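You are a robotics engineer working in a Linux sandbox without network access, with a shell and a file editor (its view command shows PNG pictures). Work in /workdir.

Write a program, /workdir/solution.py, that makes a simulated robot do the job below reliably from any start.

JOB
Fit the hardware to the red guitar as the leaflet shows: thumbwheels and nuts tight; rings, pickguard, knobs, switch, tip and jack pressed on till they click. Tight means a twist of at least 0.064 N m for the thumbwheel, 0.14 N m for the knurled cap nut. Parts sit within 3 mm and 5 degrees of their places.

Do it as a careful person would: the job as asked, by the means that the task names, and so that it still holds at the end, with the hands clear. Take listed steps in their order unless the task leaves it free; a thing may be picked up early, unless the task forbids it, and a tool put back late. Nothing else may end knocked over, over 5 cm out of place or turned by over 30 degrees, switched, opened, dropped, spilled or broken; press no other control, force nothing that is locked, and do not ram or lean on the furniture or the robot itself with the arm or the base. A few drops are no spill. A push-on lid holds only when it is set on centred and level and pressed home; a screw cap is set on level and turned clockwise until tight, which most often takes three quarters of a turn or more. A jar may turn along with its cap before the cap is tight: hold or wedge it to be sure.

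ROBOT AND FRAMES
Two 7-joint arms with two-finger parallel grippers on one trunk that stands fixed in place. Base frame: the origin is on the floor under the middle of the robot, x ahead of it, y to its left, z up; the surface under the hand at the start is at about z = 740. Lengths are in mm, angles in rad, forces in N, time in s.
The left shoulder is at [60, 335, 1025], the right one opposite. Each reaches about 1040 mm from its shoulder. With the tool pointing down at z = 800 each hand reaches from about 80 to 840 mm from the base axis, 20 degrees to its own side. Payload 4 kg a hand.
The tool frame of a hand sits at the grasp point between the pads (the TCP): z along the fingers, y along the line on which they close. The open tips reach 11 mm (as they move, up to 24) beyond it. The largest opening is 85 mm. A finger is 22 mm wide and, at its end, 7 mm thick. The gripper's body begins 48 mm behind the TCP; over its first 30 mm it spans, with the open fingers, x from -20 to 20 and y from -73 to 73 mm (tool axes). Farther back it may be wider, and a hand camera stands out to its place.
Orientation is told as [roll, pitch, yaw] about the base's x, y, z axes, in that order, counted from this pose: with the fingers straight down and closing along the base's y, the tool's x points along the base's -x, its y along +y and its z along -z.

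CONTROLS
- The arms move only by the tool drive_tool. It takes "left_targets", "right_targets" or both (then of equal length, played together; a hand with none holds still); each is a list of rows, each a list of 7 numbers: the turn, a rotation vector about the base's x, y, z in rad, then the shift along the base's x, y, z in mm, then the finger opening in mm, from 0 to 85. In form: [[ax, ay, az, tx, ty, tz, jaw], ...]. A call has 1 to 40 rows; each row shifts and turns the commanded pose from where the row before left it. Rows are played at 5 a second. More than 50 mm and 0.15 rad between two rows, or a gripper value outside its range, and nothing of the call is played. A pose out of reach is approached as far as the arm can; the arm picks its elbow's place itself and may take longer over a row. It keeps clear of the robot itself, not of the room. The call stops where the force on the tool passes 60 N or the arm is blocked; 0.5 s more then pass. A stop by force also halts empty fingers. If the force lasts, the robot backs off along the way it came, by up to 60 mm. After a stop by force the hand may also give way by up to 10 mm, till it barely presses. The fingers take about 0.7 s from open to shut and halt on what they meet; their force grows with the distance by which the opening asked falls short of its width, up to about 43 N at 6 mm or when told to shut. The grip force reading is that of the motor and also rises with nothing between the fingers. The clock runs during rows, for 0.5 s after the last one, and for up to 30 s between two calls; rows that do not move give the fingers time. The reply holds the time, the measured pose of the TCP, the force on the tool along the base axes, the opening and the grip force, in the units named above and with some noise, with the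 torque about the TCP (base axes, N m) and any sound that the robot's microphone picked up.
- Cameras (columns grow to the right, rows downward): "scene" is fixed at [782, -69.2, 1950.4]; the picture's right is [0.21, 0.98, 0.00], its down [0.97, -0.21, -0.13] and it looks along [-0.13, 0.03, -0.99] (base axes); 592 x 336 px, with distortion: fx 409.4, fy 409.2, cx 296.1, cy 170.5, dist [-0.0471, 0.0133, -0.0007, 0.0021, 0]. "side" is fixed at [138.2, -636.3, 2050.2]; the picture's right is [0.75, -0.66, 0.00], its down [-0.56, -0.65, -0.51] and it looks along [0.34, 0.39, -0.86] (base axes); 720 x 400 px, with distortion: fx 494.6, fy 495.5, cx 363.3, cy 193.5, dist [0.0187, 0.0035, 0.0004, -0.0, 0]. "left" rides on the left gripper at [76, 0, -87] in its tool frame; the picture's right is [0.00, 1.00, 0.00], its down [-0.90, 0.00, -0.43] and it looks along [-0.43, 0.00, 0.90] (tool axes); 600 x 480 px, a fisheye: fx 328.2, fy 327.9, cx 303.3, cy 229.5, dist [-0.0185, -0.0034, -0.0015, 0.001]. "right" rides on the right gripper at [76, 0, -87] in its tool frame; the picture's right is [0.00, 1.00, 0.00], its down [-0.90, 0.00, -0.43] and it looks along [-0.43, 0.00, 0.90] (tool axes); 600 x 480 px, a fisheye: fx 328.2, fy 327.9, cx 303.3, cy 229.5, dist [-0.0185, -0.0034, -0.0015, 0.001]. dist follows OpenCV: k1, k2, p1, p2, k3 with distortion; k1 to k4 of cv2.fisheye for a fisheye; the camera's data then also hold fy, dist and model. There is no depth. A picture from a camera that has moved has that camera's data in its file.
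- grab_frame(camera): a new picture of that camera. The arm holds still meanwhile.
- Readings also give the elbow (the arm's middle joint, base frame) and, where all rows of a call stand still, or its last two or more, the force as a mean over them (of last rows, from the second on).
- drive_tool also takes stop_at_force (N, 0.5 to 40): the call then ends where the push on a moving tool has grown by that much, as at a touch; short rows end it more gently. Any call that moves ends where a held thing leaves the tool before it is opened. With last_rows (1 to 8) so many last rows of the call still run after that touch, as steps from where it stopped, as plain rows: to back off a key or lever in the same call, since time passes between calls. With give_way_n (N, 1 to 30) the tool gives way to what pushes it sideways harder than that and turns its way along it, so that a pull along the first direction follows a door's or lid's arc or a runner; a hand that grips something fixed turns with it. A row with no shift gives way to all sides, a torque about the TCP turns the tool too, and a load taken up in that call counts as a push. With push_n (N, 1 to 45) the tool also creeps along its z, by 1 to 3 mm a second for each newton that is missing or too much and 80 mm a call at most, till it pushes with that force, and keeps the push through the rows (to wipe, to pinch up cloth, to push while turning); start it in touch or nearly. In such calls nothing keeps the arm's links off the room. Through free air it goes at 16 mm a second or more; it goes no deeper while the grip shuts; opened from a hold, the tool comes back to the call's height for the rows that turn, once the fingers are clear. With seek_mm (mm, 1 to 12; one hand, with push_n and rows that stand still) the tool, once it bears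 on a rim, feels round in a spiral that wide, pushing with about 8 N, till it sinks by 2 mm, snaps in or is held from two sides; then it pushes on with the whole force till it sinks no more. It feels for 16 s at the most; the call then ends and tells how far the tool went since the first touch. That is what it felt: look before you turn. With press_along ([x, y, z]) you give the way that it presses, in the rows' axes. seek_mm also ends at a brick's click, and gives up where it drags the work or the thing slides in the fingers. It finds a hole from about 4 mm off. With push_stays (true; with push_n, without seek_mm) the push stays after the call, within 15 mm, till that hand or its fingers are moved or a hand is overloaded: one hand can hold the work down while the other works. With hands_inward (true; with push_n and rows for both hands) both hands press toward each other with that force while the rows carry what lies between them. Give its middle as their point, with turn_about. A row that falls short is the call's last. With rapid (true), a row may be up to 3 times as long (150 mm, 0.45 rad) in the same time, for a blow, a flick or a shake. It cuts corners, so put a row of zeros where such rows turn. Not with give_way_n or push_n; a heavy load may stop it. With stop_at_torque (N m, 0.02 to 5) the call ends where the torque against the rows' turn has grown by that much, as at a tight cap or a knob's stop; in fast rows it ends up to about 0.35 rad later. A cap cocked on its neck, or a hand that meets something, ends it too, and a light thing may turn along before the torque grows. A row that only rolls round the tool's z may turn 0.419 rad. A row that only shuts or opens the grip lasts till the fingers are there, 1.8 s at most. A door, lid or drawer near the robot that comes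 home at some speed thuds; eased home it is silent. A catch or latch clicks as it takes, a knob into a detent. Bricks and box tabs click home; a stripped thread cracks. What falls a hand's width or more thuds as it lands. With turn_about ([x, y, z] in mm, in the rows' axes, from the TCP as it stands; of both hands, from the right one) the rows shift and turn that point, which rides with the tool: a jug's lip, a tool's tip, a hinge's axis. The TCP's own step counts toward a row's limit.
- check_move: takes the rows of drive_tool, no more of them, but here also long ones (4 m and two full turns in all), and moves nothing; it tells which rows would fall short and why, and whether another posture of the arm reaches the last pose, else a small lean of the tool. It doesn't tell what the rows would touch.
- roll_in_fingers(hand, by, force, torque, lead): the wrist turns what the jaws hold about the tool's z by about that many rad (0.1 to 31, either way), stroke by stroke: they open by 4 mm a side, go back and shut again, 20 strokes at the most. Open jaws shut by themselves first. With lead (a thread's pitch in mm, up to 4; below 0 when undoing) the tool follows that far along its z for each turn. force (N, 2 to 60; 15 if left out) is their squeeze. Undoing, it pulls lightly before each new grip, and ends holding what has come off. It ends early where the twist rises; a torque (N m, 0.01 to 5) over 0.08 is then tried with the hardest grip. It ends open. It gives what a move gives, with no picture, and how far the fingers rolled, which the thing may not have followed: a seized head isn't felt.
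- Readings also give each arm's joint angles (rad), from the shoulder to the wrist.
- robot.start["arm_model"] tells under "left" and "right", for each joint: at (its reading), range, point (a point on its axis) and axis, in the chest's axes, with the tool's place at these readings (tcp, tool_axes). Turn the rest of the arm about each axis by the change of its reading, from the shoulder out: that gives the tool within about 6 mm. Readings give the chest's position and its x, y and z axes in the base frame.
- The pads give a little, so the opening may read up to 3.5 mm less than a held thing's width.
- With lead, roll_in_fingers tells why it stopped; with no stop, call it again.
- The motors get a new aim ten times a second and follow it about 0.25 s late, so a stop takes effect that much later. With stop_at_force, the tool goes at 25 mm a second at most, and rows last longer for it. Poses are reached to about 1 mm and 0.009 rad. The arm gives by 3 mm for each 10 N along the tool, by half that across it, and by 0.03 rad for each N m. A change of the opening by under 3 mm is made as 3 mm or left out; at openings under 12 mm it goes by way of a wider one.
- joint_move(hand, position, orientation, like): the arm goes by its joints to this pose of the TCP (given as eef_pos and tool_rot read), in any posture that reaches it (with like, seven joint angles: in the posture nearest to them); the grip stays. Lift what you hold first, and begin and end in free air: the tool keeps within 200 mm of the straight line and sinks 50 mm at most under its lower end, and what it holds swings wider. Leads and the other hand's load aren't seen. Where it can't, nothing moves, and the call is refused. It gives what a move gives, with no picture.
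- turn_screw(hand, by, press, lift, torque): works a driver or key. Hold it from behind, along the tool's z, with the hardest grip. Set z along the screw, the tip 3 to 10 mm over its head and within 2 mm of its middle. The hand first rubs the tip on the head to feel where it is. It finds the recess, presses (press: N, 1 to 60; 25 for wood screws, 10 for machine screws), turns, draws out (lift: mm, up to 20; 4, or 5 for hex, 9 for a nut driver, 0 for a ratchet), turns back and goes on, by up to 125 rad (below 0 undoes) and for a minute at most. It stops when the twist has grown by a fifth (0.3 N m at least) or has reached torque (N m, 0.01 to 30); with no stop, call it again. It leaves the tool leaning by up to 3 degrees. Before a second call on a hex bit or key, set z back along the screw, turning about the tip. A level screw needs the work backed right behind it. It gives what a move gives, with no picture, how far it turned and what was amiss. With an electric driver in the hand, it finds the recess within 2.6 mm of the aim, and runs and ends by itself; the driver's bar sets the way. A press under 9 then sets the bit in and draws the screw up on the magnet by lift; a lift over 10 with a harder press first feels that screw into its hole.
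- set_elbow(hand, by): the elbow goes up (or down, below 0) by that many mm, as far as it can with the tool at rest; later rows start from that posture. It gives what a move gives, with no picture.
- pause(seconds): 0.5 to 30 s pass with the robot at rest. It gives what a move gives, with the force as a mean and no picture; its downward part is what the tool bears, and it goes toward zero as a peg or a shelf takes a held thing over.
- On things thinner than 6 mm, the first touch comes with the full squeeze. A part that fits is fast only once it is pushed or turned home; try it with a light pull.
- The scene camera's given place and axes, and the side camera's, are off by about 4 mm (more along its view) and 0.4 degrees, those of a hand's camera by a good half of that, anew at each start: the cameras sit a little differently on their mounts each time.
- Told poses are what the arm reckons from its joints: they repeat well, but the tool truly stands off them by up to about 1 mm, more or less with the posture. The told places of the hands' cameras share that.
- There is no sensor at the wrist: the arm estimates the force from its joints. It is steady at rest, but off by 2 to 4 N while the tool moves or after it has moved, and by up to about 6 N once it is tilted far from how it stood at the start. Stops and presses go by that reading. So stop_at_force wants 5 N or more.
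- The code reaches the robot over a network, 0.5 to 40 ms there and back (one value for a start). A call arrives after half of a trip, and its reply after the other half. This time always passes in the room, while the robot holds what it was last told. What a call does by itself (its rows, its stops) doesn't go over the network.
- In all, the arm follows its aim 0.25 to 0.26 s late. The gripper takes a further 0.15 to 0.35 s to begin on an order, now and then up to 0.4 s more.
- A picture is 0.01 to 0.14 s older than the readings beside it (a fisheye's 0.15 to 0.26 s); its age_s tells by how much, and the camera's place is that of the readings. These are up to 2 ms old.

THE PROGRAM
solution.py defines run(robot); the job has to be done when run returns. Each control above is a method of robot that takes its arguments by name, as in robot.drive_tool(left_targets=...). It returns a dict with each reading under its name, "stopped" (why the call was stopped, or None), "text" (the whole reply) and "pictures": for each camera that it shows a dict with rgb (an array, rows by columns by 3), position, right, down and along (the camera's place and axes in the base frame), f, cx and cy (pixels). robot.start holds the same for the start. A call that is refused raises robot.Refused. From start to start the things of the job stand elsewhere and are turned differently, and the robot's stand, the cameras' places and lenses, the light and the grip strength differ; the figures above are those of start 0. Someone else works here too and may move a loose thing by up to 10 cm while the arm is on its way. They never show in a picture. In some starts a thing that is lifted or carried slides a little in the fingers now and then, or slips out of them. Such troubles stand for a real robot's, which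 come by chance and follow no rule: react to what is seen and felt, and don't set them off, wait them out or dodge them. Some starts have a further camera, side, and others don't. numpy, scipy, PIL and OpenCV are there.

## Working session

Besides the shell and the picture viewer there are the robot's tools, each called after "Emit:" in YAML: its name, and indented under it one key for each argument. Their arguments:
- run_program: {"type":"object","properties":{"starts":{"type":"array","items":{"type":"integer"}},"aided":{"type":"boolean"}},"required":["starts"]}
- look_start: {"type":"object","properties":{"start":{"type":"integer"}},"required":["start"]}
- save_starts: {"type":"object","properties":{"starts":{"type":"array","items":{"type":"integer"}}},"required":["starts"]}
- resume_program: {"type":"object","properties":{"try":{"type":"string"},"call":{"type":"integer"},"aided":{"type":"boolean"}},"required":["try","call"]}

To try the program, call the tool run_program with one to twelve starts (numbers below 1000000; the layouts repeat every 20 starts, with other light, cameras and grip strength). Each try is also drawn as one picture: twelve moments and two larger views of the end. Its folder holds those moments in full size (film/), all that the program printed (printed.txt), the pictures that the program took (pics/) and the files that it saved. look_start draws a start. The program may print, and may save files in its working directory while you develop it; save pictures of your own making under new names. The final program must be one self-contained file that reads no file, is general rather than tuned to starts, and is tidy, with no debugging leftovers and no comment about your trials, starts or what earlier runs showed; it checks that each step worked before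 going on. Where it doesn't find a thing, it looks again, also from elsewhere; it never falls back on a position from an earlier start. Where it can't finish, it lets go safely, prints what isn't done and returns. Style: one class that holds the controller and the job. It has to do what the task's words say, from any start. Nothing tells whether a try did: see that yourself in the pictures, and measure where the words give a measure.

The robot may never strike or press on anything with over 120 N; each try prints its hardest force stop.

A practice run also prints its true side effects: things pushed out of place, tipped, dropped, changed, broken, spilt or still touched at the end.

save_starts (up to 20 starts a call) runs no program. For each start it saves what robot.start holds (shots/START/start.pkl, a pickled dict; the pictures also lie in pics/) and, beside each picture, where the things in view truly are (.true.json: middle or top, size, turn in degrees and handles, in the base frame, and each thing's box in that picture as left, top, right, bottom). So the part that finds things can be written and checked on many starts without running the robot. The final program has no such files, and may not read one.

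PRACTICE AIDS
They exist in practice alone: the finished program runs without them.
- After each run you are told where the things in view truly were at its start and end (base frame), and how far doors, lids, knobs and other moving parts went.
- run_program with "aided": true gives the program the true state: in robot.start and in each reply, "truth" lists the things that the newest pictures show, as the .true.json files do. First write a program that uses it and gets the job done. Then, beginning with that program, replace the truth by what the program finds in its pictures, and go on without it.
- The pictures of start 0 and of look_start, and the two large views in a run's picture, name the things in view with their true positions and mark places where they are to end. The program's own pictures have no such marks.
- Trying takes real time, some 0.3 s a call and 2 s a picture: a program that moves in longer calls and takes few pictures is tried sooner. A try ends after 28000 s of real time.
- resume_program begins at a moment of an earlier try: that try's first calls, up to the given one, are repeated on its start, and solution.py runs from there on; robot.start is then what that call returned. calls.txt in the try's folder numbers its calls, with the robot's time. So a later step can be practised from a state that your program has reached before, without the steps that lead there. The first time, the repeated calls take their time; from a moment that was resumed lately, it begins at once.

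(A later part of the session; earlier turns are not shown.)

```bash
cd /workdir && sed -n 420,540p src/f_job.py; cat src/d_arm.py; cat dbg.py
```

```text
            top = seat[2, 3] + SHAPES[step.name].skin[:, 2].max() + fingertip(opening)
            self.move(frame((*self.aim[:2, 3], top + 12), self.aim[:3, :3]), step=10)
            self.grip(opening)
            self.move(shifted(self.aim, -40 * UP), step=2, settle=0, stop_at_force=7)
            for force in (20, 30, 40):
                if not self.clicked:
                    self.push(force)
            self.ease()
            self.move(shifted(self.aim, 30 * UP), step=10, settle=0)
        return self.clicked

    def confirm(self, step, released, fast):
        """Checks in pictures that a part sits on its seat, and enters it on the map."""
        repeats = KINDS[step.name].repeats
        turned = level(0, 0, 0, round(yaw_of(inverse(self.seat(step)) @ released) / repeats) * repeats if repeats else 0)
        self.grip(85)
        for heading in (None, PI / 2, -PI / 2) if fast else ():
            view = self.look() if heading is None else self.look_at(self.seat(step)[:3, 3], heading, 150)
            self.sight_guitar(view, [(SHAPES[step.name], self.seat(step))])
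            seat = self.seat(step) @ turned
            shape = above(SHAPES[step.name], self.guitar[2, 3] - seat[2, 3] - 0.2)
            pose, share = fit(shape, seat, [view], (0.02, 0.02, 0.02 if repeats else 0.001, 1, 1, 1), (6, 4, 3, 2, 2),
                              self.things(near=seat[:3, 3]))
            self.report = (share, (inverse(seat) @ pose)[:3, 3], tilt_of(inverse(seat) @ pose))
            if share > 0.25 and length(pose[:3, 3] - seat[:3, 3]) < 2.2 and tilt_of(pose) < 0.07:
                self.loose = [thing for thing in self.loose if not self.on_guitar(thing)]
                self.fitted.append(SimpleNamespace(name=step.name, pose=inverse(self.guitar) @ seat))
                return
        self.enter(step.name, released)
        raise RuntimeError("it does not sit on its seat" if fast else "it did not come fast")

    # Moving

    def pose(self):
        turned = Rotation.from_euler("xyz", self.state[f"{self.hand}_tool_rot"]).as_matrix()
        return frame(self.state[f"{self.hand}_eef_pos"], turned @ POINTING_DOWN)

    def width(self):
        return float(np.clip(self.state[f"{self.hand}_grip_width"], 0, 85.3))

    def twist(self):
        return PI - self.state[f"{self.hand}_joint angles"][6]

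    def hear(self, reply):
        self.state = reply
        self.clicked |= any(sound in str(reply.get("heard")) for sound in ("snap", "click"))

    def use(self, hand):
        """Makes a hand the working one; the other waits at its side."""
        if hand != self.hand:
            if self.hand:
                self.park()
            self.hand, self.jaw = hand, 85.0
            self.aim = self.pose()

    def park(self):
        pose = tool((330, 560 * SIDE[self.hand], 1000), 0.5 * SIDE[self.hand])
        if self.cells is None:
            self.move(pose)
        else:
            self.travel(pose)

    def move(self, pose, jaw=None, step=48, settle=2, **options):
        """Takes the working hand straight to a pose and lets it settle there for some rows."""
        self.jaw = float(np.clip(self.jaw if jaw is None else jaw, 0, 85))
        poses = [*way_between(self.hand, self.aim, pose, self.twist(), step), *[pose] * settle]
        rows = [[*map(float, turn_of(b @ inverse(a))), *map(float, (b - a)[:3, 3]), self.jaw]
                for a, b in zip(poses, poses[1:])]
        for first in range(0, len(rows), 40):
            self.hear(self.robot.drive_tool(**{f"{self.hand}_targets": rows[first:first + 40]}, **options))
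            if self.state["stopped"]:
                break
        astray = length((self.pose() - pose)[:3, 3]) + 50 * length(turn_of(self.pose() @ inverse(pose)))
        self.aim = self.pose() if self.state["stopped"] or "push_n" in options or astray > 4 else pose
        if self.load and self.width() < 1.5:
            self.load, self.last_seen = None, np.r_[self.aim[:2, 3], TABLE + BOARD]
            raise RuntimeError("it slipped out of the fingers")
        if self.state["stopped"] and not options:
            raise RuntimeError(f"the arm {self.state['stopped']}")

    def grip(self, opening):
        self.move(self.aim, opening, settle=3)

    def push(self, force, **options):
        self.move(self.aim, settle=6, push_n=force, press_along=[0, 0, -1], **options)

    def ease(self):
        """Draws the commanded pose back by as much as the arm gives under its push."""
        push = self.state[f"{self.hand}_contact_force"][2]
        if push > 2:
            self.move(shifted(self.aim, GIVE * push * UP), settle=1)
            self.aim = self.pose()

    def travel(self, goal):
        """Takes the working hand to a pose over all that is in the way; an empty hand arrives wide open."""
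        width = round(self.width())
        points = np.vstack(hand_points(width, width) + (carry(self.load.held, SHAPES[self.load.name].skin),)
                           if self.load else hand_points(85, 0))
        corners = plan_route(self.hand, self.aim, goal, self.twist(), self.scene(), points)
        step = 28 if self.load else 48
        for number, corner in enumerate(corners):
            if length(corner - self.aim) > 0.01 and length(corner - goal) > 0.01:
                self.move(corner, step=step, settle=0)
            if number == 0 and not self.load and self.jaw < 85:
                self.move(self.aim, 85, settle=0)
        for _ in range(3):
            self.move(goal, step=step)
            if self.aim is goal:
                return
        raise RuntimeError("the arm does not get there")


def run(robot):
    GuitarJob(robot).run()


# The arms

GIVE = 0.3  # mm for each newton of push


def lean_and_spin(pose):
    """A tool's orientation as a lean from pointing down and a spin about its own axis."""
    lean = least_turn(-UP, pose[:3, 2])
    return lean, yaw_of(turn(-lean) @ pose[:3, :3] @ POINTING_DOWN)


def posture(hand, poses):
    """The shoulder's distance from the wrist, the wrist's bend and its twist that tool poses call for."""
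    side, upper, fore, swivel = SIDE[hand], 421.0, 314.0, 0.72
    wrist = poses[..., :3, 3] - 309.5 * poses[..., :3, 2] - (60, 335 * side, 1025)
    x, y, z = np.moveaxis(wrist, -1, 0)
    far = np.linalg.norm(wrist, axis=-1)
    bend = np.arccos(np.clip((far ** 2 - upper ** 2 - fore ** 2) / (2 * upper * fore), -1, 1))
    aside = fore * np.sin(bend) * np.sin(swivel)
    out = np.sqrt(np.maximum(x * x + y * y - aside ** 2, 1))
    polar = np.arctan2(out, z) - np.arctan2(fore * np.sin(bend) * np.cos(swivel), upper + fore * np.cos(bend))
    heading = np.arctan2(y, x) + side * np.arctan2(aside, out)
    elbow = upper * np.stack([np.sin(polar) * np.cos(heading), np.sin(polar) * np.sin(heading), np.cos(polar)], -1)
    x, y, z = np.moveaxis(np.einsum("...i,...ij->...j", unit(wrist - elbow), poses[..., :3, :3]), -1, 0)
    return far, np.arccos(z), (-side * np.arctan2(y, -x)) % (2 * PI)


def strain(hand, poses, rise=0.0):
    """How awkward tool poses are for an arm, also when they are raised by rise; infinite where it can't take them."""
    worst = 0.0
    for z in {0.0, rise}:
        far, bend, twist = posture(hand, poses + frame((0, 0, z)) - np.eye(4))
        loads = np.abs([(far - 510) / (212 if z else 208), (bend - 1.12) / 0.8, (twist - PI) / (PI - 0.35)])
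        worst = np.maximum(worst, np.where(loads.max(0) < 1, 0.4 * np.sum(loads ** 6, 0), np.inf))
    return worst


def way_between(hand, start, end, twist, step):
    """Poses from start to end that spin the tool whichever way its wrist, now at twist, allows."""
    (lean, spin), (last_lean, last_spin) = lean_and_spin(start), lean_and_spin(end)

    def poses(count, by):
        return np.array([frame(start[:3, 3] + t * (end[:3, 3] - start[:3, 3]),
                               turn(lean + t * (last_lean - lean)) @ turn((0, 0, spin + t * by)) @ POINTING_DOWN)
                         for t in np.linspace(0, 1, count + 1)])

    by, far = wrap(last_spin - spin), length(end[:3, 3] - start[:3, 3])
    twists = np.unwrap(posture(hand, poses(8, by))[2])
    reached = twist + twists[-1] - twists[0]
    if abs(reached - PI) > PI + 0.1 and np.hypot(*(end - start)[:2, 3]) + 200 * abs(by) > 25:
        by += np.sign(PI - reached) * 2 * PI * SIDE[hand]
    way = poses(16, by)
    turned = 16 * max(length(turn_of(b @ inverse(a))) for a, b in zip(way, way[1:]))
    return poses(int(np.ceil(max(far / step, turned / 0.14, 1))), by)


# ---- development wrapper (not part of the final program) ----
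import pickle, time, os, json, traceback
cv2.setNumThreads(1)
class Proxy:
    def __init__(s, robot): s.r = robot; s.start = robot.start; s.Refused = robot.Refused; s.n = 0
    def __getattr__(s, k):
        def f(**a):
            try: r = getattr(s.r, k)(**a)
            except s.Refused as e: LOG('REFUSED', k, str(e)[:200]); raise
            s.n += 1
            if (r.get('clock') or 0) > 3000: raise SystemExit
            if r.get('heard'): LOG('   heard', r['heard'])
            if r.get('stopped') and 'as much as was asked' not in r['stopped']: LOG('   stopped', r['stopped'][:200])
            if k == 'roll_in_fingers': LOG('   rolled', r.get('fingers rolled'), r.get('strokes'), 'by', round(a['by'], 1), (inverse(JOB.guitar) @ frame(r[JOB.hand + '_eef_pos']))[:3, 3], r[JOB.hand + '_contact_force'])
            ex = {q: v for q, v in r.items() if not q.startswith(('left', 'right', 'chest', 'stopped', 'fingers r', 'strokes')) and q not in ('text', 'pictures', 'truth', 'clock', 'heard', 'taken') and v is not None}
            if ex: LOG('   extra', str(ex)[:260])
            return r
        return f
def fmt(x):
    if isinstance(x, (float, np.floating)): return '%.2f' % x
    if isinstance(x, np.ndarray): return '[' + ' '.join('%.1f' % v for v in x.ravel()) + ']'
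    return str(x)
def LOG(*a):
    with open('dbg.txt', 'a') as f: f.write('%d %.0f ' % (JOB.robot.n, JOB.state.get('clock') or 0) + ' '.join(map(fmt, a)) + '\n')
def desc(t): return '%s %s y%.0f t%.0f s%.2f' % (t.name, fmt(carry(t.pose, SHAPES[t.name].middle)), np.degrees(yaw_of(t.pose)), np.degrees(tilt_of(t.pose)), t.sure)
_print = print
def print(*a):
    LOG('PRINT', *a)
    if 'is fitted' not in str(a[0]) or str(a[0]).startswith('19'): _print(*a)
class Dbg(GuitarJob):
    views = []
    def look(s):
        v = super().look(); s.views.append(dict(n=s.robot.n, hand=s.hand, pose=v.pose, tool=v.tool, jaw=s.width(), guitar=s.guitar, load=s.load and (s.load.name, s.load.held))); return v
    def snap(s):
        d = {k: v for k, v in vars(s).items() if k not in ('robot', 'state', 'cells', 'table', 'free', 'clutter')}
        pickle.dump(d, open('state%d.pkl' % s.robot.n, 'wb')); pickle.dump(s.views, open('views.pkl', 'wb'))
    def survey(s):
        if os.path.exists('/workdir/resume.json') and not s.robot.start.get('clock') == 0:
            r = json.load(open('/workdir/resume.json'))
            vars(s).update(pickle.load(open(r['dir'] + '/static.pkl', 'rb'))); vars(s).update(pickle.load(open(r['dir'] + '/state%d.pkl' % r['call'], 'rb'))); s.robot.n = r['call']
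            s.skip = len(s.fitted)
        else:
            super().survey(); s.skip = 0
            LOG('guitar', s.guitar[:3, 3], np.degrees(yaw_of(s.guitar)), 'cpu', time.process_time())
            for t in s.loose: LOG('  ', desc(t))
        pickle.dump({k: getattr(s, k) for k in ('cells', 'table', 'free', 'clutter')}, open('static.pkl', 'wb'))
    def install(s, step):
        if s.skip: s.skip -= 1; return
        LOG('== STEP', len(s.fitted) + 1, step.name, 'cpu', time.process_time()); s.snap(); super().install(step)
    def inspect(s, t):
        r = super().inspect(t); LOG(' inspect', desc(t), '->', r and desc(r), r and np.array(r.terms) * 10, r and ['%s t%.0f y%.0f %.2f' % (q.name[:5], np.degrees(tilt_of(q.pose)), np.degrees(yaw_of(q.pose)), q.sure) for q in s.report if q.name != r.name or q.pose[:3, 2] @ r.pose[:3, 2] < .8 or (KINDS[r.name].repeats > 4 and q.pose[:3, 0] @ r.pose[:3, 0] < 0)][:1]); s.report = (); return r
    def discover(s, views, where, name=None):
        if name is None: return super().discover(views, where)
        LOG(' search', name, len(views)); old = list(s.loose); super().discover(views, where, name)
        for t in s.loose:
            if not any(t is o for o in old): LOG('   new', desc(t))
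    def take_hold(s, t, p):
        g = t.pose @ p.grasp; LOG(' pick', p.hand, 'pitch', np.degrees(np.arctan2(-g[2, 0], -g[2, 2])), 'cost', p.cost, 'open', p.opening, 'to', p.spot[:3, 3] if hasattr(p, 'spot') else 'seat')
        super().take_hold(t, p); LOG('   width', s.load.width, 'held', s.load.held[:3, 3])
    def sight_load(s, v):
        r = super().sight_load(v); d = inverse(s.load.gripped); LOG('   load slid', *r, (s.load.held - s.load.gripped)[:3, 3], np.degrees(turn_of(s.load.held @ d))); s.views[-1]['load'] = (s.load.name, s.load.held); return r
    def sight_guitar(s, v, o):
        g = s.guitar; r = super().sight_guitar(v, o); r = r and fit(s.guitar_shape(), s.guitar, [v], (1e-4,) * 6, (2,), o)[1]; p = carry(inverse(g), o[0][1][:3, 3]); LOG('   guitar', r, carry(s.guitar, p) - carry(g, p)); s.views[-1]['guitar'] = s.guitar; return r
    def push(s, f, **o):
        super().push(f, **o); LOG('   push', f, o or '', s.load and (inverse(s.guitar) @ s.pose() @ s.load.held)[:3, 3], s.state[s.hand + '_contact_force'])
    def confirm(s, step, *a):
        try: super().confirm(step, *a)
        finally: LOG('   confirm', *getattr(s, 'report', ()))
    def set_down(s, p):
        super().set_down(p); LOG('   set down', desc(s.loose[-1]))
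def run(robot):
    global JOB
    JOB = Dbg(Proxy(robot))
    try: JOB.run()
    except SystemExit: _print('CAP')
    except Exception: LOG(traceback.format_exc()); _print(traceback.format_exc()[-600:])
    finally: JOB.snap(); LOG('END cpu', time.process_time())
```

```bash
cd /workdir && cat src/e_plan.py
```

```text
# Planning. A scene holds cells over the table with the heights of all that stands on them.

def scene_of(cells, heights):
    def widened(by):
        return cv2.dilate(np.maximum(heights, TABLE), round_patch(2 * round(by / cells.step) + 1))
    return SimpleNamespace(cells=cells, heights=heights, near=widened(2), wide=widened(6))


def stamp(heights, cells, solids, pose):
    """Raises the heights to the tops of some solids; one that slopes is taken slice by slice."""
    for solid in solids:
        corners = carry(pose, solid.corners)
        for z in np.unique(np.r_[np.arange(corners[:, 2].min(), corners[:, 2].max(), 3), corners[:, 2].max()]):
            upper = corners[corners[:, 2] > z - 3]
            outline = cv2.convexHull(upper[:, :2].astype(np.float32))[:, 0]
            low = np.maximum((outline.min(0) - cells.low) // cells.step, 0).astype(int)
            window = heights[low[0]:low[0] + 100, low[1]:low[1] + 100]
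            local = SimpleNamespace(low=cells.low + low * cells.step, step=cells.step)
            if window.size:
                np.maximum(window, fill(np.full(window.shape, -np.inf, np.float32), local, outline, z), out=window)


@lru_cache
def hand_points(opening, closed):
    """Points on the pads, all along their way from an opening to a narrower one, and on the rest of the hand."""
    rim = np.array([(x, -z) for side in (1, -1) for x, z in (
        (2 * side, 0), (6 * side, 0), (9.5 * side, 1.5), (11 * side, 5), (11 * side, 12), (11 * side, 22))])
    fingers = [(x, side * y, z + fingertip(max(2 * y - 13, closed)))
               for y in np.linspace(closed / 2 + 1, opening / 2 + 6.5, 4) for side in (1, -1) for x, z in rim]
    fingers += [(x, side * (opening / 2 + out), fingertip(opening) - back)
                for x in (-8, 0, 8) for side in (1, -1) for out, back in ((10, 6), (14, 14), (15, 25))]
    body = linkage(opening)[2:]
    body = [s for s in body if s.high > 8] + [
        prism(oblong(44, 84), -100, -64), prism(circle(90, corners=12), -310, -104),
        prism(oblong(26, 40, -43), -125, -84), prism(oblong(34, 30, 82), -118, -84),
        prism(oblong(40, 96, 62), -175, -130)]
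    return np.array(fingers), np.vstack([np.vstack([s.corners, edge_points(s, 22)[:, :3]]) for s in body])


def placed(poses, points):
    return points @ np.swapaxes(poses[..., :3, :3], -1, -2) + poses[..., None, :3, 3]


def room(scene, poses, points, wide=False):
    """How far points that ride with some poses stay above the scene."""
    points = placed(poses, points)
    return (points[..., 2] - look_up(scene.wide if wide else scene.near, scene.cells, points)).min(-1)


def hand_room(scene, poses, opening, closed, wide=False):
    fingers, body = hand_points(round(opening), round(closed))
    return np.minimum(room(scene, poses, fingers, wide), room(scene, poses, body, True) - 5)


def orientations(yaws, pitches, rolls=(0.0,)):
    return np.array([level(0, 0, 0, yaw) @ frame(axes=turn((roll, 0, 0))) @ tool((0, 0, 0), 0, pitch)
                     for yaw in yaws for pitch in pitches for roll in rolls])


def moved_to(poses, places):
    poses = np.broadcast_to(poses, np.broadcast_shapes(poses.shape, (*places.shape[:-1], 4, 4))).copy()
    poses[..., :3, 3] = places
    return poses


def all_round(count):
    return np.arange(count) * 2 * PI / count


def squeezed(hold, pose, hand_pose):
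    """A part's pose in the tool frame once the pads have turned it to their faces and brought it to the middle."""
    held = inverse(hand_pose) @ pose
    if hold.across is None:
        swing = least_turn(held[:3, 2], unit(held[:3, 2] * (1, 0, 1)))
    else:
        swing = least_turn(held[:3, hold.across], np.array([0, np.sign(held[1, hold.across]), 0]))
    middle = carry(held, hold.middle)
    return frame(middle * (1, 0, 1), turn(swing)) @ frame(-middle) @ held


def closing_yaws(hold, pose):
    """The yaws at which a hand closes squarely on a part."""
    if hold.across is None and tilt_of(pose) % (PI - 0.3) < 0.3:
        return all_round(36)
    line = pose[:3, hold.across] if hold.across is not None else np.cross(UP, pose[:3, 2])
    return np.arctan2(line[1], line[0]) + np.array([PI / 2, -PI / 2])


def seatings(hand, name, held, seat, scene):
    """Hand poses that bring a held part to its seat, and what each costs."""
    repeats, width = KINDS[name].repeats, KINDS[name].grips[0].width
    turns = np.arange(0, 2 * PI - 0.01, repeats or PI / 18)
    poses = np.array([seat @ level(0, 0, 0, yaw) @ inverse(held) for yaw in turns])
    raised = poses + frame((0, 0, 3)) - np.eye(4)
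    blocked = np.where(hand_room(scene, raised, width + 7, width) < 0, np.inf, 0)
    return poses, strain(hand, poses, 50) + blocked + 0.3 * (hand_room(scene, raised, width + 7, width, True) < 0)


def plan_fitting(hand, name, pose, seat, scene):
    """The best grasp with which a hand takes an upright part straight to its seat, or None.

    Without a pose, it only tells whether the hand can reach the seat."""
    hold, plans = KINDS[name].grips[0], []
    for pitch in (0,) if FITS[name].torque else (0, -0.2, 0.2):
        rise = KINDS[name].tips + 6 * abs(np.sin(pitch)) + 5 * (1 - np.cos(pitch))
        lowest = np.r_[hold.middle[:2], rise]
        for yaw in closing_yaws(hold, np.eye(4))[:1 if hold.across is None else 2]:
            inward = tool(lowest, yaw, pitch) @ frame((0, 0, -fingertip(hold.width)))
            cost = seatings(hand, name, inverse(inward), seat, scene)[1].min() + 4 * abs(pitch)
            if pose is None:
                plans.append(SimpleNamespace(cost=cost))
                continue
            turns = all_round(36) if hold.across is None else [0.0]
            poses = np.array([pose @ level(0, 0, 0, by) @ inward for by in turns])
            for spare in (14, 8):
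                opening = min(hold.width + spare, 85)
                costs = cost + strain(hand, poses, 70) + 0.1 * (14 - spare) + tightness(scene, poses, opening, hold.width)
                plans.append(SimpleNamespace(cost=costs.min(), hand=hand, hold=hold, opening=opening, width=hold.width,
                                             grasp=inverse(pose) @ poses[costs.argmin()]))
    return min((plan for plan in plans if np.isfinite(plan.cost)), key=lambda plan: plan.cost, default=None)


def tightness(scene, poses, opening, closed):
    """What it costs that a grasp comes close to other things; infinite if it would touch them."""
    return (np.where(hand_room(scene, poses, opening, closed) < 0.7, np.inf, 0)
            + 0.5 * (hand_room(scene, poses, opening, closed, True) < 0.7))


def grasps(hand, hold, pose, scene, askew):
    """Hand poses that could take a part as it lies, with their openings and costs, the best of each orientation."""
    yaws = closing_yaws(hold, pose)
    if len(yaws) == 2:
        yaws = (yaws[:, None] + ((0, -0.2, 0.2, -0.4, 0.4) if askew else (0,))).ravel()
    else:
        yaws = yaws[::2]
    slope = 0 if hold.across is None else min(abs(np.arcsin(np.clip(pose[2, hold.across], -1, 1))), 0.5)
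    rolls = {0, *((slope, -slope) if slope > 0.05 else ()), *((0.17, -0.17) if askew else ())}
    turned = orientations(yaws, np.radians(np.arange(-60, 51, 7.5)), sorted(rolls))
    line = turned[:, :3, 1] @ pose[:3, 2 if hold.across is None else hold.across]
    off = np.abs(np.arcsin(line)) if hold.across is None else np.arccos(np.minimum(np.abs(line), 1))
    tip, middle = fingertip(hold.width), carry(pose, hold.middle)
    bites = np.array([(x, 0, tip - z) for x in (0, -3, 3, -6, 6, -9, 9) for z in np.arange(-3, 12, 1.5)])
    for axes, skew in zip(turned, off):
        poses = moved_to(axes, middle - bites @ axes[:3, :3].T)
        if skew > 0.5 or np.isinf(strain(hand, poses[5], 70)):
            continue
        x, _, z = np.moveaxis(bites[:, None] + (carry(pose, hold.patch) - middle) @ axes[:3, :3], -1, 0)
        corner = np.stack([np.abs(x) - 6, z - tip + 5])
        depth = 5 - np.linalg.norm(np.maximum(corner, 0), axis=0) - np.minimum(corner.max(0), 0)
        cover = np.clip((depth - 0.5) / 2.5, 0, 1).mean(1)
        clear = placed(inverse(pose) @ poses, hand_points(round(hold.width), round(hold.width))[0])[..., 2].min(1)
        keep = (cover > 0.3) & (clear > hold.above)
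        if keep.any():
            costs = 2.5 * (1 - cover) + 0.03 * np.abs(bites[:, 0]) + 3 * skew + 0.5 * tilt_of(axes @ frame(
                axes=POINTING_DOWN)) ** 2 + strain(hand, poses[5], 70)
            yield poses[keep], costs[keep], hold.width + 30 * np.tan(skew)


def plan_moves(hand, name, pose, scene, lean, askew):
    """Grasps, the best first, with which a hand can take a part and set it down on a flat top at some tilt."""
    shape, plans = SHAPES[name], []
    for rank, hold in enumerate(KINDS[name].grips):
        for poses, costs, width in grasps(hand, hold, pose, scene, askew):
            held = np.array([squeezed(hold, pose, p) for p in poses[:1]])[0]
            rest = laid_down(name, held, lean)
            if rest is None:
                continue
            helds = moved_to(held, held[:3, 3] - (poses[:, :3, 3] - poses[0, :3, 3]) @ poses[0, :3, :3])
            puts = rest @ np.linalg.inv(helds)
            fingers, body = hand_points(round(hold.width + 8), round(hold.width))
            drops = np.maximum(1.2 - placed(puts, fingers)[..., 2].min(1), 0)
            if placed(puts[0], body)[:, 2].min() < 8:
                continue
            costs = costs + np.where(drops > 4, np.inf, 0.3 * drops) + 0.4 * rank + 0.5 * tilt_of(
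                puts[0] @ frame(axes=POINTING_DOWN)) ** 2
            for spare in (14, 8):
                opening = min(width + spare, 85)
                total = costs + 0.1 * (14 - spare) + tightness(scene, poses, opening, hold.width)
                best = total.argmin()
                if np.isfinite(total[best]):
                    plans.append(SimpleNamespace(
                        cost=total[best], hand=hand, hold=hold, opening=opening, width=width,
                        grasp=inverse(pose) @ poses[best], held=helds[best], rest=shifted(rest, drops[best] * UP)))
    return sorted(plans, key=lambda plan: plan.cost)


def laid_down(name, held, lean):
    """How a held part lies at a tilt on a flat top at the origin with the closing line level, or None."""
    line = held[1, :3]
    if lean and abs(line[2]) > 0.1:
        return None
    choices = [frame(axes=turn(side * lean * line)) for side in (1, -1)]
    rest = min(choices, key=lambda choice: (choice @ inverse(held))[2, 2])
    if KINDS[name].repeats and 0 < lean < PI and abs(line[1]) < 0.9:
        return None
    skin = carry(rest, SHAPES[name].skin)
    return shifted(rest, -np.r_[carry(rest, SHAPES[name].middle)[:2], skin[:, 2].min()])


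def spots(hand, name, hold, held, rest, scene, near, helper):
    """Free, flat places, the best first, where a hand can set a part down within easy reach of a helper hand."""
    cells, width = scene.cells, hold.width
    places = np.dstack([cells.places, scene.heights])[5::10, 5::10].reshape(-1, 3)
    places = places[np.isin(places[:, 2], (TABLE, TABLE + BOARD, TABLE + BODY))]
    away = np.linalg.norm(places[:, :2] - (60, 335 * SIDE[helper]), axis=1)
    places, away = places[(away > 330) & (away < 715)], away[(away > 330) & (away < 715)]
    outline = cv2.convexHull(carry(rest, SHAPES[name].skin)[:, :2].astype(np.float32))[:, 0]
    rim = along_outline(outline, 5)[0]
    turns = np.array([level(0, 0, 0, yaw) for yaw in all_round(24)])
    frames = moved_to(turns, places[:, None]).reshape(-1, 4, 4)
    costs = np.repeat(0.002 * np.linalg.norm(places - near, axis=1) + 0.5 * ((away - 520) / 190) ** 4
                      + 0.5 * (places[:, 2] == TABLE + BODY), len(turns))
    costs += strain(hand, frames @ rest @ inverse(held), 70)
    for margin, cost in ((-6, np.inf), (0, np.inf), (6, np.inf), (12, np.inf), (20, 0.3), (28, 0.2), (38, 0.1)):
        frames, costs = frames[np.isfinite(costs)], costs[np.isfinite(costs)]
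        points = placed(frames, np.pad(rim + margin * unit(rim), ((0, 0), (0, 1))))
        costs += np.where((look_up(scene.heights, cells, points) != points[..., 2]).any(1), cost, 0)
    order = np.argsort(costs)[:1500]
    poses, costs = frames[order] @ rest, costs[order]
    costs += tightness(scene, poses @ inverse(held), width + 10, width)
    return [poses[i] for i in np.argsort(costs) if np.isfinite(costs[i])]


def best_fitting(name, pose, seat, scene):
    """The best plan of either hand to fit a part as it lies, or None."""
    if tilt_of(pose) > 0.01:
        return None
    plans = [plan_fitting(hand, name, pose, seat, scene) for hand in SIDE]
    return min(filter(None, plans), key=lambda plan: plan.cost - 0.001 * SIDE[plan.hand] * pose[1, 3], default=None)


def plan_staging(name, pose, seat, scene, skip):
    """A grasp and a place that bring a part closer to being fitted: upright if may be, else less overturned."""
    fitters = [(plan.cost, hand) for hand in SIDE if (plan := plan_fitting(hand, name, None, seat, scene))]
    hands = sorted(SIDE, key=lambda hand: -SIDE[hand] * pose[1, 3])
    leans = [lean for lean in KINDS[name].lies if lean < tilt_of(pose) + 0.45]
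    for lean in leans:
        for askew in (False, True):
            for hand in hands:
                helpers = [hand] if lean else [h for cost, h in sorted((c + 1.5 * (h != hand), h) for c, h in fitters)]
                plans = plan_moves(hand, name, pose, scene, lean, askew)
                for plan in (plans[skip % len(plans):] + plans)[:min(len(plans), 4)] if plans else ():
                    for helper in helpers + [hand] * (hand not in helpers):
                        for plan.spot in spots(hand, name, plan.hold, plan.held, plan.rest, scene, pose[:3, 3], helper)[:60:6]:
                            if helper not in helpers or leads_on(helper, name, plan.spot, seat, scene):
                                return plan
    return None


def leads_on(hand, name, pose, seat, scene):
    """Whether a hand could go on with a part that lies so."""
    tilt = tilt_of(pose)
    if tilt < 0.01:
        return bool(plan_fitting(hand, name, pose, seat, scene))
    return any(plan_moves(hand, name, pose, scene, lean, False) for lean in KINDS[name].lies if lean < tilt - 0.45)


def within_reach(hand, poses):
    far, bend, _ = posture(hand, poses)
    return bool(np.all((far > 280) & (far < 728) & (bend < 2.0)))


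def plan_route(hand, start, goal, twist, scene, points):
    """The corners of a low way between two poses on which some points that ride with the hand pass over all things."""
    routes = []
    for limit in (np.inf, 700, 620, 540, 460, 380):
        first, second = (shifted(pose, (min(limit - pose[0, 3], 0), 0, 0)) for pose in (start, goal))
        poses = np.vstack([way_between(hand, a, b, twist, 20) for a, b in ((start, first), (first, second), (second, goal))])
        lowest = placed(poses, points)[..., 2].min(1)
        height = (poses[:, 2, 3] + np.maximum(15 - room(scene, poses, points, True), TABLE + BODY + 12 - lowest)).max()
        poses[:, 2, 3] = np.maximum(poses[:, 2, 3], height)
        detour = length(first - start) + length(second - goal)
        corners = [shifted(pose, max(height - pose[2, 3], 0) * UP) for pose in (start, first, second, goal)]
        routes.append((height + 0.2 * detour + 300 * (not within_reach(hand, poses)), corners))
        if routes[-1][0] < TABLE + 130:
            break
    return min(routes, key=lambda route: route[0])[1]


def plan_view(hand, point, heading, distance, mount, scene):
    """A hand pose from which its camera sees a point from about a heading and a distance, or None."""
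    wanted = np.array([0.55 * np.cos(heading), 0.55 * np.sin(heading), 0.835])
    turned = orientations(all_round(24), (-0.5, -0.25, 0, 0.25, 0.5))
    poses, costs = [], []
    for angle in (0.0, 0.22, 0.45):
        back = turned[:, :3, :3] @ (np.sin(angle), 0, -np.cos(angle))
        line = point + back[:, None] * np.arange(20, 121, 20)[:, None]
        hidden = (line[..., 2] < look_up(scene.heights, scene.cells, line)).any(1)
        for further in (0, 25, 60, 110):
            poses.append(moved_to(turned, point + (distance + further) * back - turned[:, :3, :3] @ mount[:3, 3]))
            costs.append(3 * np.linalg.norm(back - wanted, axis=1) + 0.015 * further + 2 * hidden + 0.6 * abs(angle - 0.3)
                         + turned[:, 2, 2] + strain(hand, poses[-1], 30))
    poses, costs = np.vstack(poses), np.concatenate(costs)
    for batch in np.array_split(np.argsort(costs), 24):
        free = np.isfinite(costs[batch]) & (hand_room(scene, poses[batch], 85, 85, True) > 14)
        if free.any():
            return poses[batch[free.argmax()]]
    return None
```

```bash
cd /workdir && cat src/c_parts.py
```

```text
# The things of the job. A part's frame stands in the middle of its underside. The guitar's lies on its top,
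# with x toward the tail and y toward the long horn.

TABLE = 740.0
BOARD = 8.0
BODY = 44.0
HOLLOW = 18.0


def disc(diameter, low, high, paint, bevel=(0, 0), x=0.0, y=0.0):
    return prism(circle(diameter, x, y, 24 if diameter > 8 else 12), low, high, paint, bevel)


def dot(diameter, z, paint, x=0.0, y=0.0, facing=1):
    return circle(diameter, x, y, 12), z, facing, paint


def pickup_model(wide, paint, rows):
    return model([prism(oblong(wide - 0.4, 69.5, radii=1.5), 0, 30, paint, (1.2, 1.2))],
                 [dot(4.8, 30.2, "steel", x, 10.2 * (i - 2.5)) for x in rows for i in range(6)], 2.5)


def bores(diameter, top, places):
    return [dot(diameter, z, "bore", 0, y, facing) for y in places for z, facing in ((top, 1), (0, -1))]


SHAPES = {
    "thumbwheel": model([disc(17.8, 0, 8, "steel", (0.8, 0.8))], bores(5.4, 8, [0]), 1.5),
    "saddle bridge": model(
        [prism(oblong(13.6, 89.6), 0, 10.4, "gold")]
        + [prism(oblong(6, 8, 0, 10 * (i - 2.5)), 10.4, 13.6, "steel", (0, 0.7)) for i in range(6)],
        bores(5.9, 10.4, (-37, 37))),
    "tailpiece bar": model(
        [prism(oblong(18.8, 105.6), 0, 12, "gold"), prism(oblong(17, 57, radii=1.5), 12, 16.5, "gold", (0, 1.5))],
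        bores(7.1, 12, (-41, 41))),
    "cap nut": model([disc(20.8, 0, 14, "gold", (0.5, 1.2))], [dot(6.5, 0, "bore", facing=-1)], 1.5),
    "twin-coil pickup": pickup_model(38, "black", (-9, 9)),
    "slim pickup": pickup_model(18, "cream", (0,)),
    "covered pickup": pickup_model(38, "gold", (-9, 9)),
    "pickup ring": model(
        [prism(oblong(47, 90, radii=1), 0, 7.5, "cream", hole=oblong(39.4, 71.5))],
        [dot(3.9, 7.5, "gold", x, y) for x in (-18.2, 18.2) for y in (-40.7, 40.7)], 2.5),
    "pickguard": model(
        [prism(rounded([(-51.2, 17), (-59.2, -11.8), (-41.2, -32.6), (30, -32.6), (56.1, -6), (56.2, 17)],
                       (2, 5, 12, 15, 5, 2)), 9, 11.5, "cream")] + [disc(14, 0, 9, "cream", x=x) for x in (-36.5, 36.5)],
        [dot(6, 11.5, "gold", x) for x in (-36.5, 36.5)], 2.5),
    "control plate": model(
        [prism(oblong(149.4, 31.6, radii=(15.7, 15.7, 7.4, 7.4)), 14, 17, "gold")]
        + [disc(d, low, high, paint, x=x) for x in (-50, 0, 50)
           for d, low, high, paint in ((23, 0, 14, "mirror"), (12.3, 17, 20, "steel"), (6, 20, 32.5, "steel"))],
        spacing=2.5),
    "control knob": model([disc(21.6, 0, 17, "black", (0.5, 1.5))],
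                          [dot(14, 17.3, "gold"), dot(6.5, 0, "bore", facing=-1)], 1.5),
    "jack": model([disc(18.4, 0, 16, "mirror"), disc(29.8, 16, 18.3, "gold"), disc(16.8, 18.3, 27.4, "gold")],
                  [dot(5.8, 27.4, "bore")], 1.5),
    "switch": model([disc(20.4, 0, 16, "mirror"), disc(33.9, 16, 19, "cream"), disc(15.6, 19, 28, "gold"),
                     disc(4, 28, 39, "steel", (0, 0.7))], spacing=1.5),
    "switch tip": model([disc(12.6, 0, 20, "orange", (0.3, 3.5))], [dot(4.6, 0, "bore", facing=-1)], 1.2),
}


def grip(width, across, low, high, middle=0.0, above=-np.inf):
    """Faces to hold a part by: across its x (0) or y (1) or round (None), with the pads no lower than above."""
    patch = np.array([(0.0, middle, z) for z in np.linspace(low, high, 9)])
    if across is not None:
        patch = np.vstack([patch + along * np.eye(3)[1 - across] for along in (-7, 0, 7)])
    return SimpleNamespace(width=width, across=across, patch=patch, middle=patch.mean(0), above=above)


def kind(count, repeats, lies, tips, *grips):
    """repeats is the turn after which a part looks the same, lies the tilts at which it may have fallen over.

    It is fitted with the first of its grips, the fingertips as high above its underside as tips says."""
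    return SimpleNamespace(count=count, repeats=repeats, lies=(0,) + lies, tips=tips, grips=grips)


ANY_WAY = (PI / 2, PI)
BY_ENDS = grip(69.5, 1, 2, 28)
KINDS = {
    "thumbwheel": kind(2, 0, (PI / 2,), 1.7, grip(17.8, None, 0.5, 7.5)),
    "saddle bridge": kind(1, PI, ANY_WAY, 2.5, grip(13.6, 0, 0, 10.4)),
    "tailpiece bar": kind(1, PI, ANY_WAY, 2.5, grip(18.8, 0, 0, 12)),
    "cap nut": kind(2, 0, ANY_WAY, 6.5, grip(20.8, None, 0.5, 13)),
    "twin-coil pickup": kind(1, PI, ANY_WAY, 20.5, grip(37.6, 0, 10, 29), BY_ENDS),
    "slim pickup": kind(1, PI, ANY_WAY, 20.5, grip(17.6, 0, 10, 29), BY_ENDS),
    "covered pickup": kind(1, PI, ANY_WAY, 20.5, grip(37.6, 0, 10, 29), BY_ENDS),
    "pickup ring": kind(2, PI, (PI,), 1.7, grip(47, 0, 0, 7.5)),
    "pickguard": kind(1, 2 * PI, (PI,), 5, grip(49.6, 1, 9, 11.5, -7.8)),
    "control plate": kind(1, 2 * PI, (), 12, grip(31.6, 1, 14, 17), grip(6, None, 21, 32, above=21)),
    "control knob": kind(3, 0, ANY_WAY, 5, grip(21.6, None, 0.5, 15.5)),
    "jack": kind(1, 0, (1.23, 2.19, PI), 19.7, grip(16.8, None, 19, 27.4, above=19.3), grip(29.8, None, 16, 18.3)),
    "switch": kind(1, 0, (1.17, 2.21), 20.4, grip(15.6, None, 20, 28, above=20), grip(33.9, None, 16, 19)),
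    "switch tip": kind(1, 0, ANY_WAY, 6, grip(12.6, None, 3, 17)),
}



def fitting(entry, rest, torque=0.0, click=None):
    """How a part goes on: it engages at entry and comes to rest at rest, both above its seat.

    Then it is screwed down to a torque, or pressed till it clicks; click is the opening at which the
    fingertips can press on it from above."""
    return SimpleNamespace(entry=entry, rest=rest, torque=torque, click=click)


FITS = {
    "thumbwheel": fitting(22.8, 2.8, torque=0.14),
    "saddle bridge": fitting(14.8, 0),
    "tailpiece bar": fitting(20, 0),
    "cap nut": fitting(8, 6.2, torque=0.22),
    "twin-coil pickup": fitting(18, 0),
    "slim pickup": fitting(18, 0),
    "covered pickup": fitting(18, 0),
    "pickup ring": fitting(12, 0.3, click=41),
    "pickguard": fitting(6, 1.3, click=0),
    "control plate": fitting(14, 2),
    "control knob": fitting(10.5, 1, click=0),
    "jack": fitting(16, 1.2, click=0),
    "switch": fitting(16, 1.2, click=17),
    "switch tip": fitting(11, 1, click=0),
}
PITCH = 1.0


def step(name, x, y, z, on=None):
    """A part's seat on the guitar, or on a part that was fitted before it."""
    return SimpleNamespace(name=name, seat=level(x, y, z), on=on)


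STEPS = [
    step("thumbwheel", 70, 37, 0), step("thumbwheel", 70, -37, 0),
    step("saddle bridge", 70, 0, 8),
    step("tailpiece bar", 116, 0, 0),
    step("cap nut", 116, 41, 12), step("cap nut", 116, -41, 12),
    step("covered pickup", -90, 0, -18), step("slim pickup", -35, 0, -18), step("twin-coil pickup", 20, 0, -18),
    step("pickup ring", -90, 0, 0), step("pickup ring", 20, 0, 0),
    step("pickguard", -72.5, -77, 0),
    step("control plate", 88, -111, -14),
    *(step("control knob", x, 0, 22, "control plate") for x in (-50, 0, 50)),
    step("jack", 170, -40, -16), step("switch", -130, 92, -16),
    step("switch tip", 0, 0, 28, "switch"),
]

CAVITIES = {
    "covered pickup": oblong(39.2, 71.2, -90, 0, 1.9),
    "slim pickup": oblong(19.2, 71.2, -35, 0, 1.9),
    "twin-coil pickup": oblong(39.2, 71.2, 20, 0, 1.9),
    "control plate": oblong(125.1, 25.2, 88, -111, (12.5, 12.5, 6.2, 6.2)),
    "switch": oblong(21.6, 21.6, -130, 92, (10.7, 10.7, 5.2, 5.2)),
    "jack": oblong(19.6, 19.6, 170, -40, (9.7, 9.7, 5.2, 5.2)),
}
NECK_POCKET = oblong(64, 62, -147, 0)
POSTS = [disc(d, 0, high, "gold", (0, 1), x, side * y)
         for d, high, x, y in ((5.1, 22.8, 70, 37), (5.9, 20, 116, 41)) for side in (1, -1)]
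PEGS = [disc(4.8, 0, 6, "gold", (0, 0.7), x, -77) for x in (-109, -36)]
GUITAR_OUTLINE = np.array([
    (-208, 92), (-203, 108), (-185, 120), (-160, 129), (-130, 132), (-100, 129), (-65, 119), (-35, 114), (-5, 119),
    (20, 132), (50, 149), (80, 158), (105, 159), (135, 150), (160, 132), (182, 101), (196, 60), (204, 10),
    (204, -30), (199, -70), (187, -107), (165, -137), (135, -155), (100, -160), (70, -156), (40, -145), (0, -127),
    (-40, -118), (-80, -123), (-120, -128), (-150, -124), (-168, -112), (-173, -95), (-166, -73), (-156, -52),
    (-170, -30), (-172, 28), (-173, 53), (-183, 63), (-200, 75)], float)


def guitar_model(covered=()):
    """The edges of the bare body that stay in sight while the named parts cover their cavities."""
    return model(POSTS + PEGS, [(outline, 0, 1, None) for name, outline in CAVITIES.items() if name not in covered], 2.5)


# The gripper, in the tool frame

SIDEWAYS = frame(axes=[[1, 0, 0], [0, 0, -1], [0, 1, 0]])
EDGEWAYS = frame(axes=[[0, 0, 1], [1, 0, 0], [0, 1, 0]])


def fingertip(opening):
    """How far the fingers reach beyond the tool's centre point at an opening."""
    return np.sqrt(56.8 ** 2 - (opening / 2 - 5.5) ** 2) - 32


def pads(opening):
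    outline = oblong(22, 37.5, 0, fingertip(opening) - 18.75, (0, 5, 5, 0))
    return [prism(outline, y, y + 6.55, "black", at=SIDEWAYS) for y in (opening / 2, -opening / 2 - 6.55)]


def linkage(opening):
    """Solids that enclose the gripper behind its pads."""
    y, z = opening / 2, fingertip(opening)
    profiles = [
        (8, [(y + 6, z - 5), (y + 10, z - 6), (y + 14, z - 14), (y + 15, z - 40), (y + 6, z - 40)]),
        (14, [(y + 1, z - 38), (y + 9, z - 37), (y + 30, z - 43), (y + 34, z - 52), (y + 1, z - 52)]),
        (20, [(y + 3, z - 53), (y + 15, z - 53), (22, -77), (6, -77)]),
        (14, [(y + 20, z - 45), (y + 33, z - 46), (74, z - 72), (72, -95), (20, -95)]),
    ]
    solids = [prism(oblong(62, 84), -80, -64), prism(circle(90, corners=12), -150, -80)]
    for half, profile in profiles:
        for side in (1, -1):
            outline = cv2.convexHull((np.array(profile) * (side, 1)).astype(np.float32))[:, 0].astype(float)
            solids.append(prism(outline, -half, half, at=EDGEWAYS))
    return solids


def gripper_shade(view, hand_pose, opening):
    """Marks the pixels of a hand camera's view that neither the gripper nor the picture's rim spoils."""
    rows, columns = view.clear.shape
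    clear = np.zeros((rows, columns), np.uint8)
    cv2.circle(clear, tuple(int(c) for c in view.centre), int(view.focal[0] * 0.99), 1, -1)
    cv2.rectangle(clear, (0, 0), (columns - 1, rows - 1), 0, 3)
    for solid in pads(opening) + linkage(opening):
        rim = along_outline(solid.outline, 3)[0]
        points = np.vstack([carry(solid.at, np.c_[rim, np.full(len(rim), z)])
                            for z in np.linspace(solid.low, solid.high, 5)] + [solid.corners])
        points = carry(hand_pose, points)
        points = points[carry(view.into, points)[:, 2] > 3]
        if len(points):
            cv2.fillConvexPoly(clear, cv2.convexHull(np.round(project(view, points)).astype(np.int32)), 0)
    view.clear = cv2.erode(clear, np.ones((5, 5), np.uint8))


def camera_mount(views, told, opening):
    """Where a hand's camera truly sits, from the finger pads in several of its pictures."""
    view = SimpleNamespace(**vars(views[0]))
    view.image = np.median([v.image for v in views], 0).astype(np.float32)
    view.clear = np.ones_like(view.clear)
    place_view(view, told)
    shape = model(pads(opening), spacing=1.5)
    shape.edges[:, 12] = 0
    shape.edges = shape.edges[shape.edges[:, 2] > fingertip(opening) - 34]
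    lever = np.eye(6)
    lever[3:, :3] = np.cross(told[:3, 3] - shape.middle, np.eye(3)).T
    spread = lever @ np.diag(np.repeat([0.004, 3.0], 3) ** 2) @ lever.T
    error, share = max((fit(shape, frame((x, y, 0)), [view, view], spread, (8, 5, 3, 2, 2), expected=np.eye(4))
                        for x in (-4, 0, 4) for y in (-3, 0, 3)), key=lambda result: result[1])
    return inverse(error) @ told, share
```

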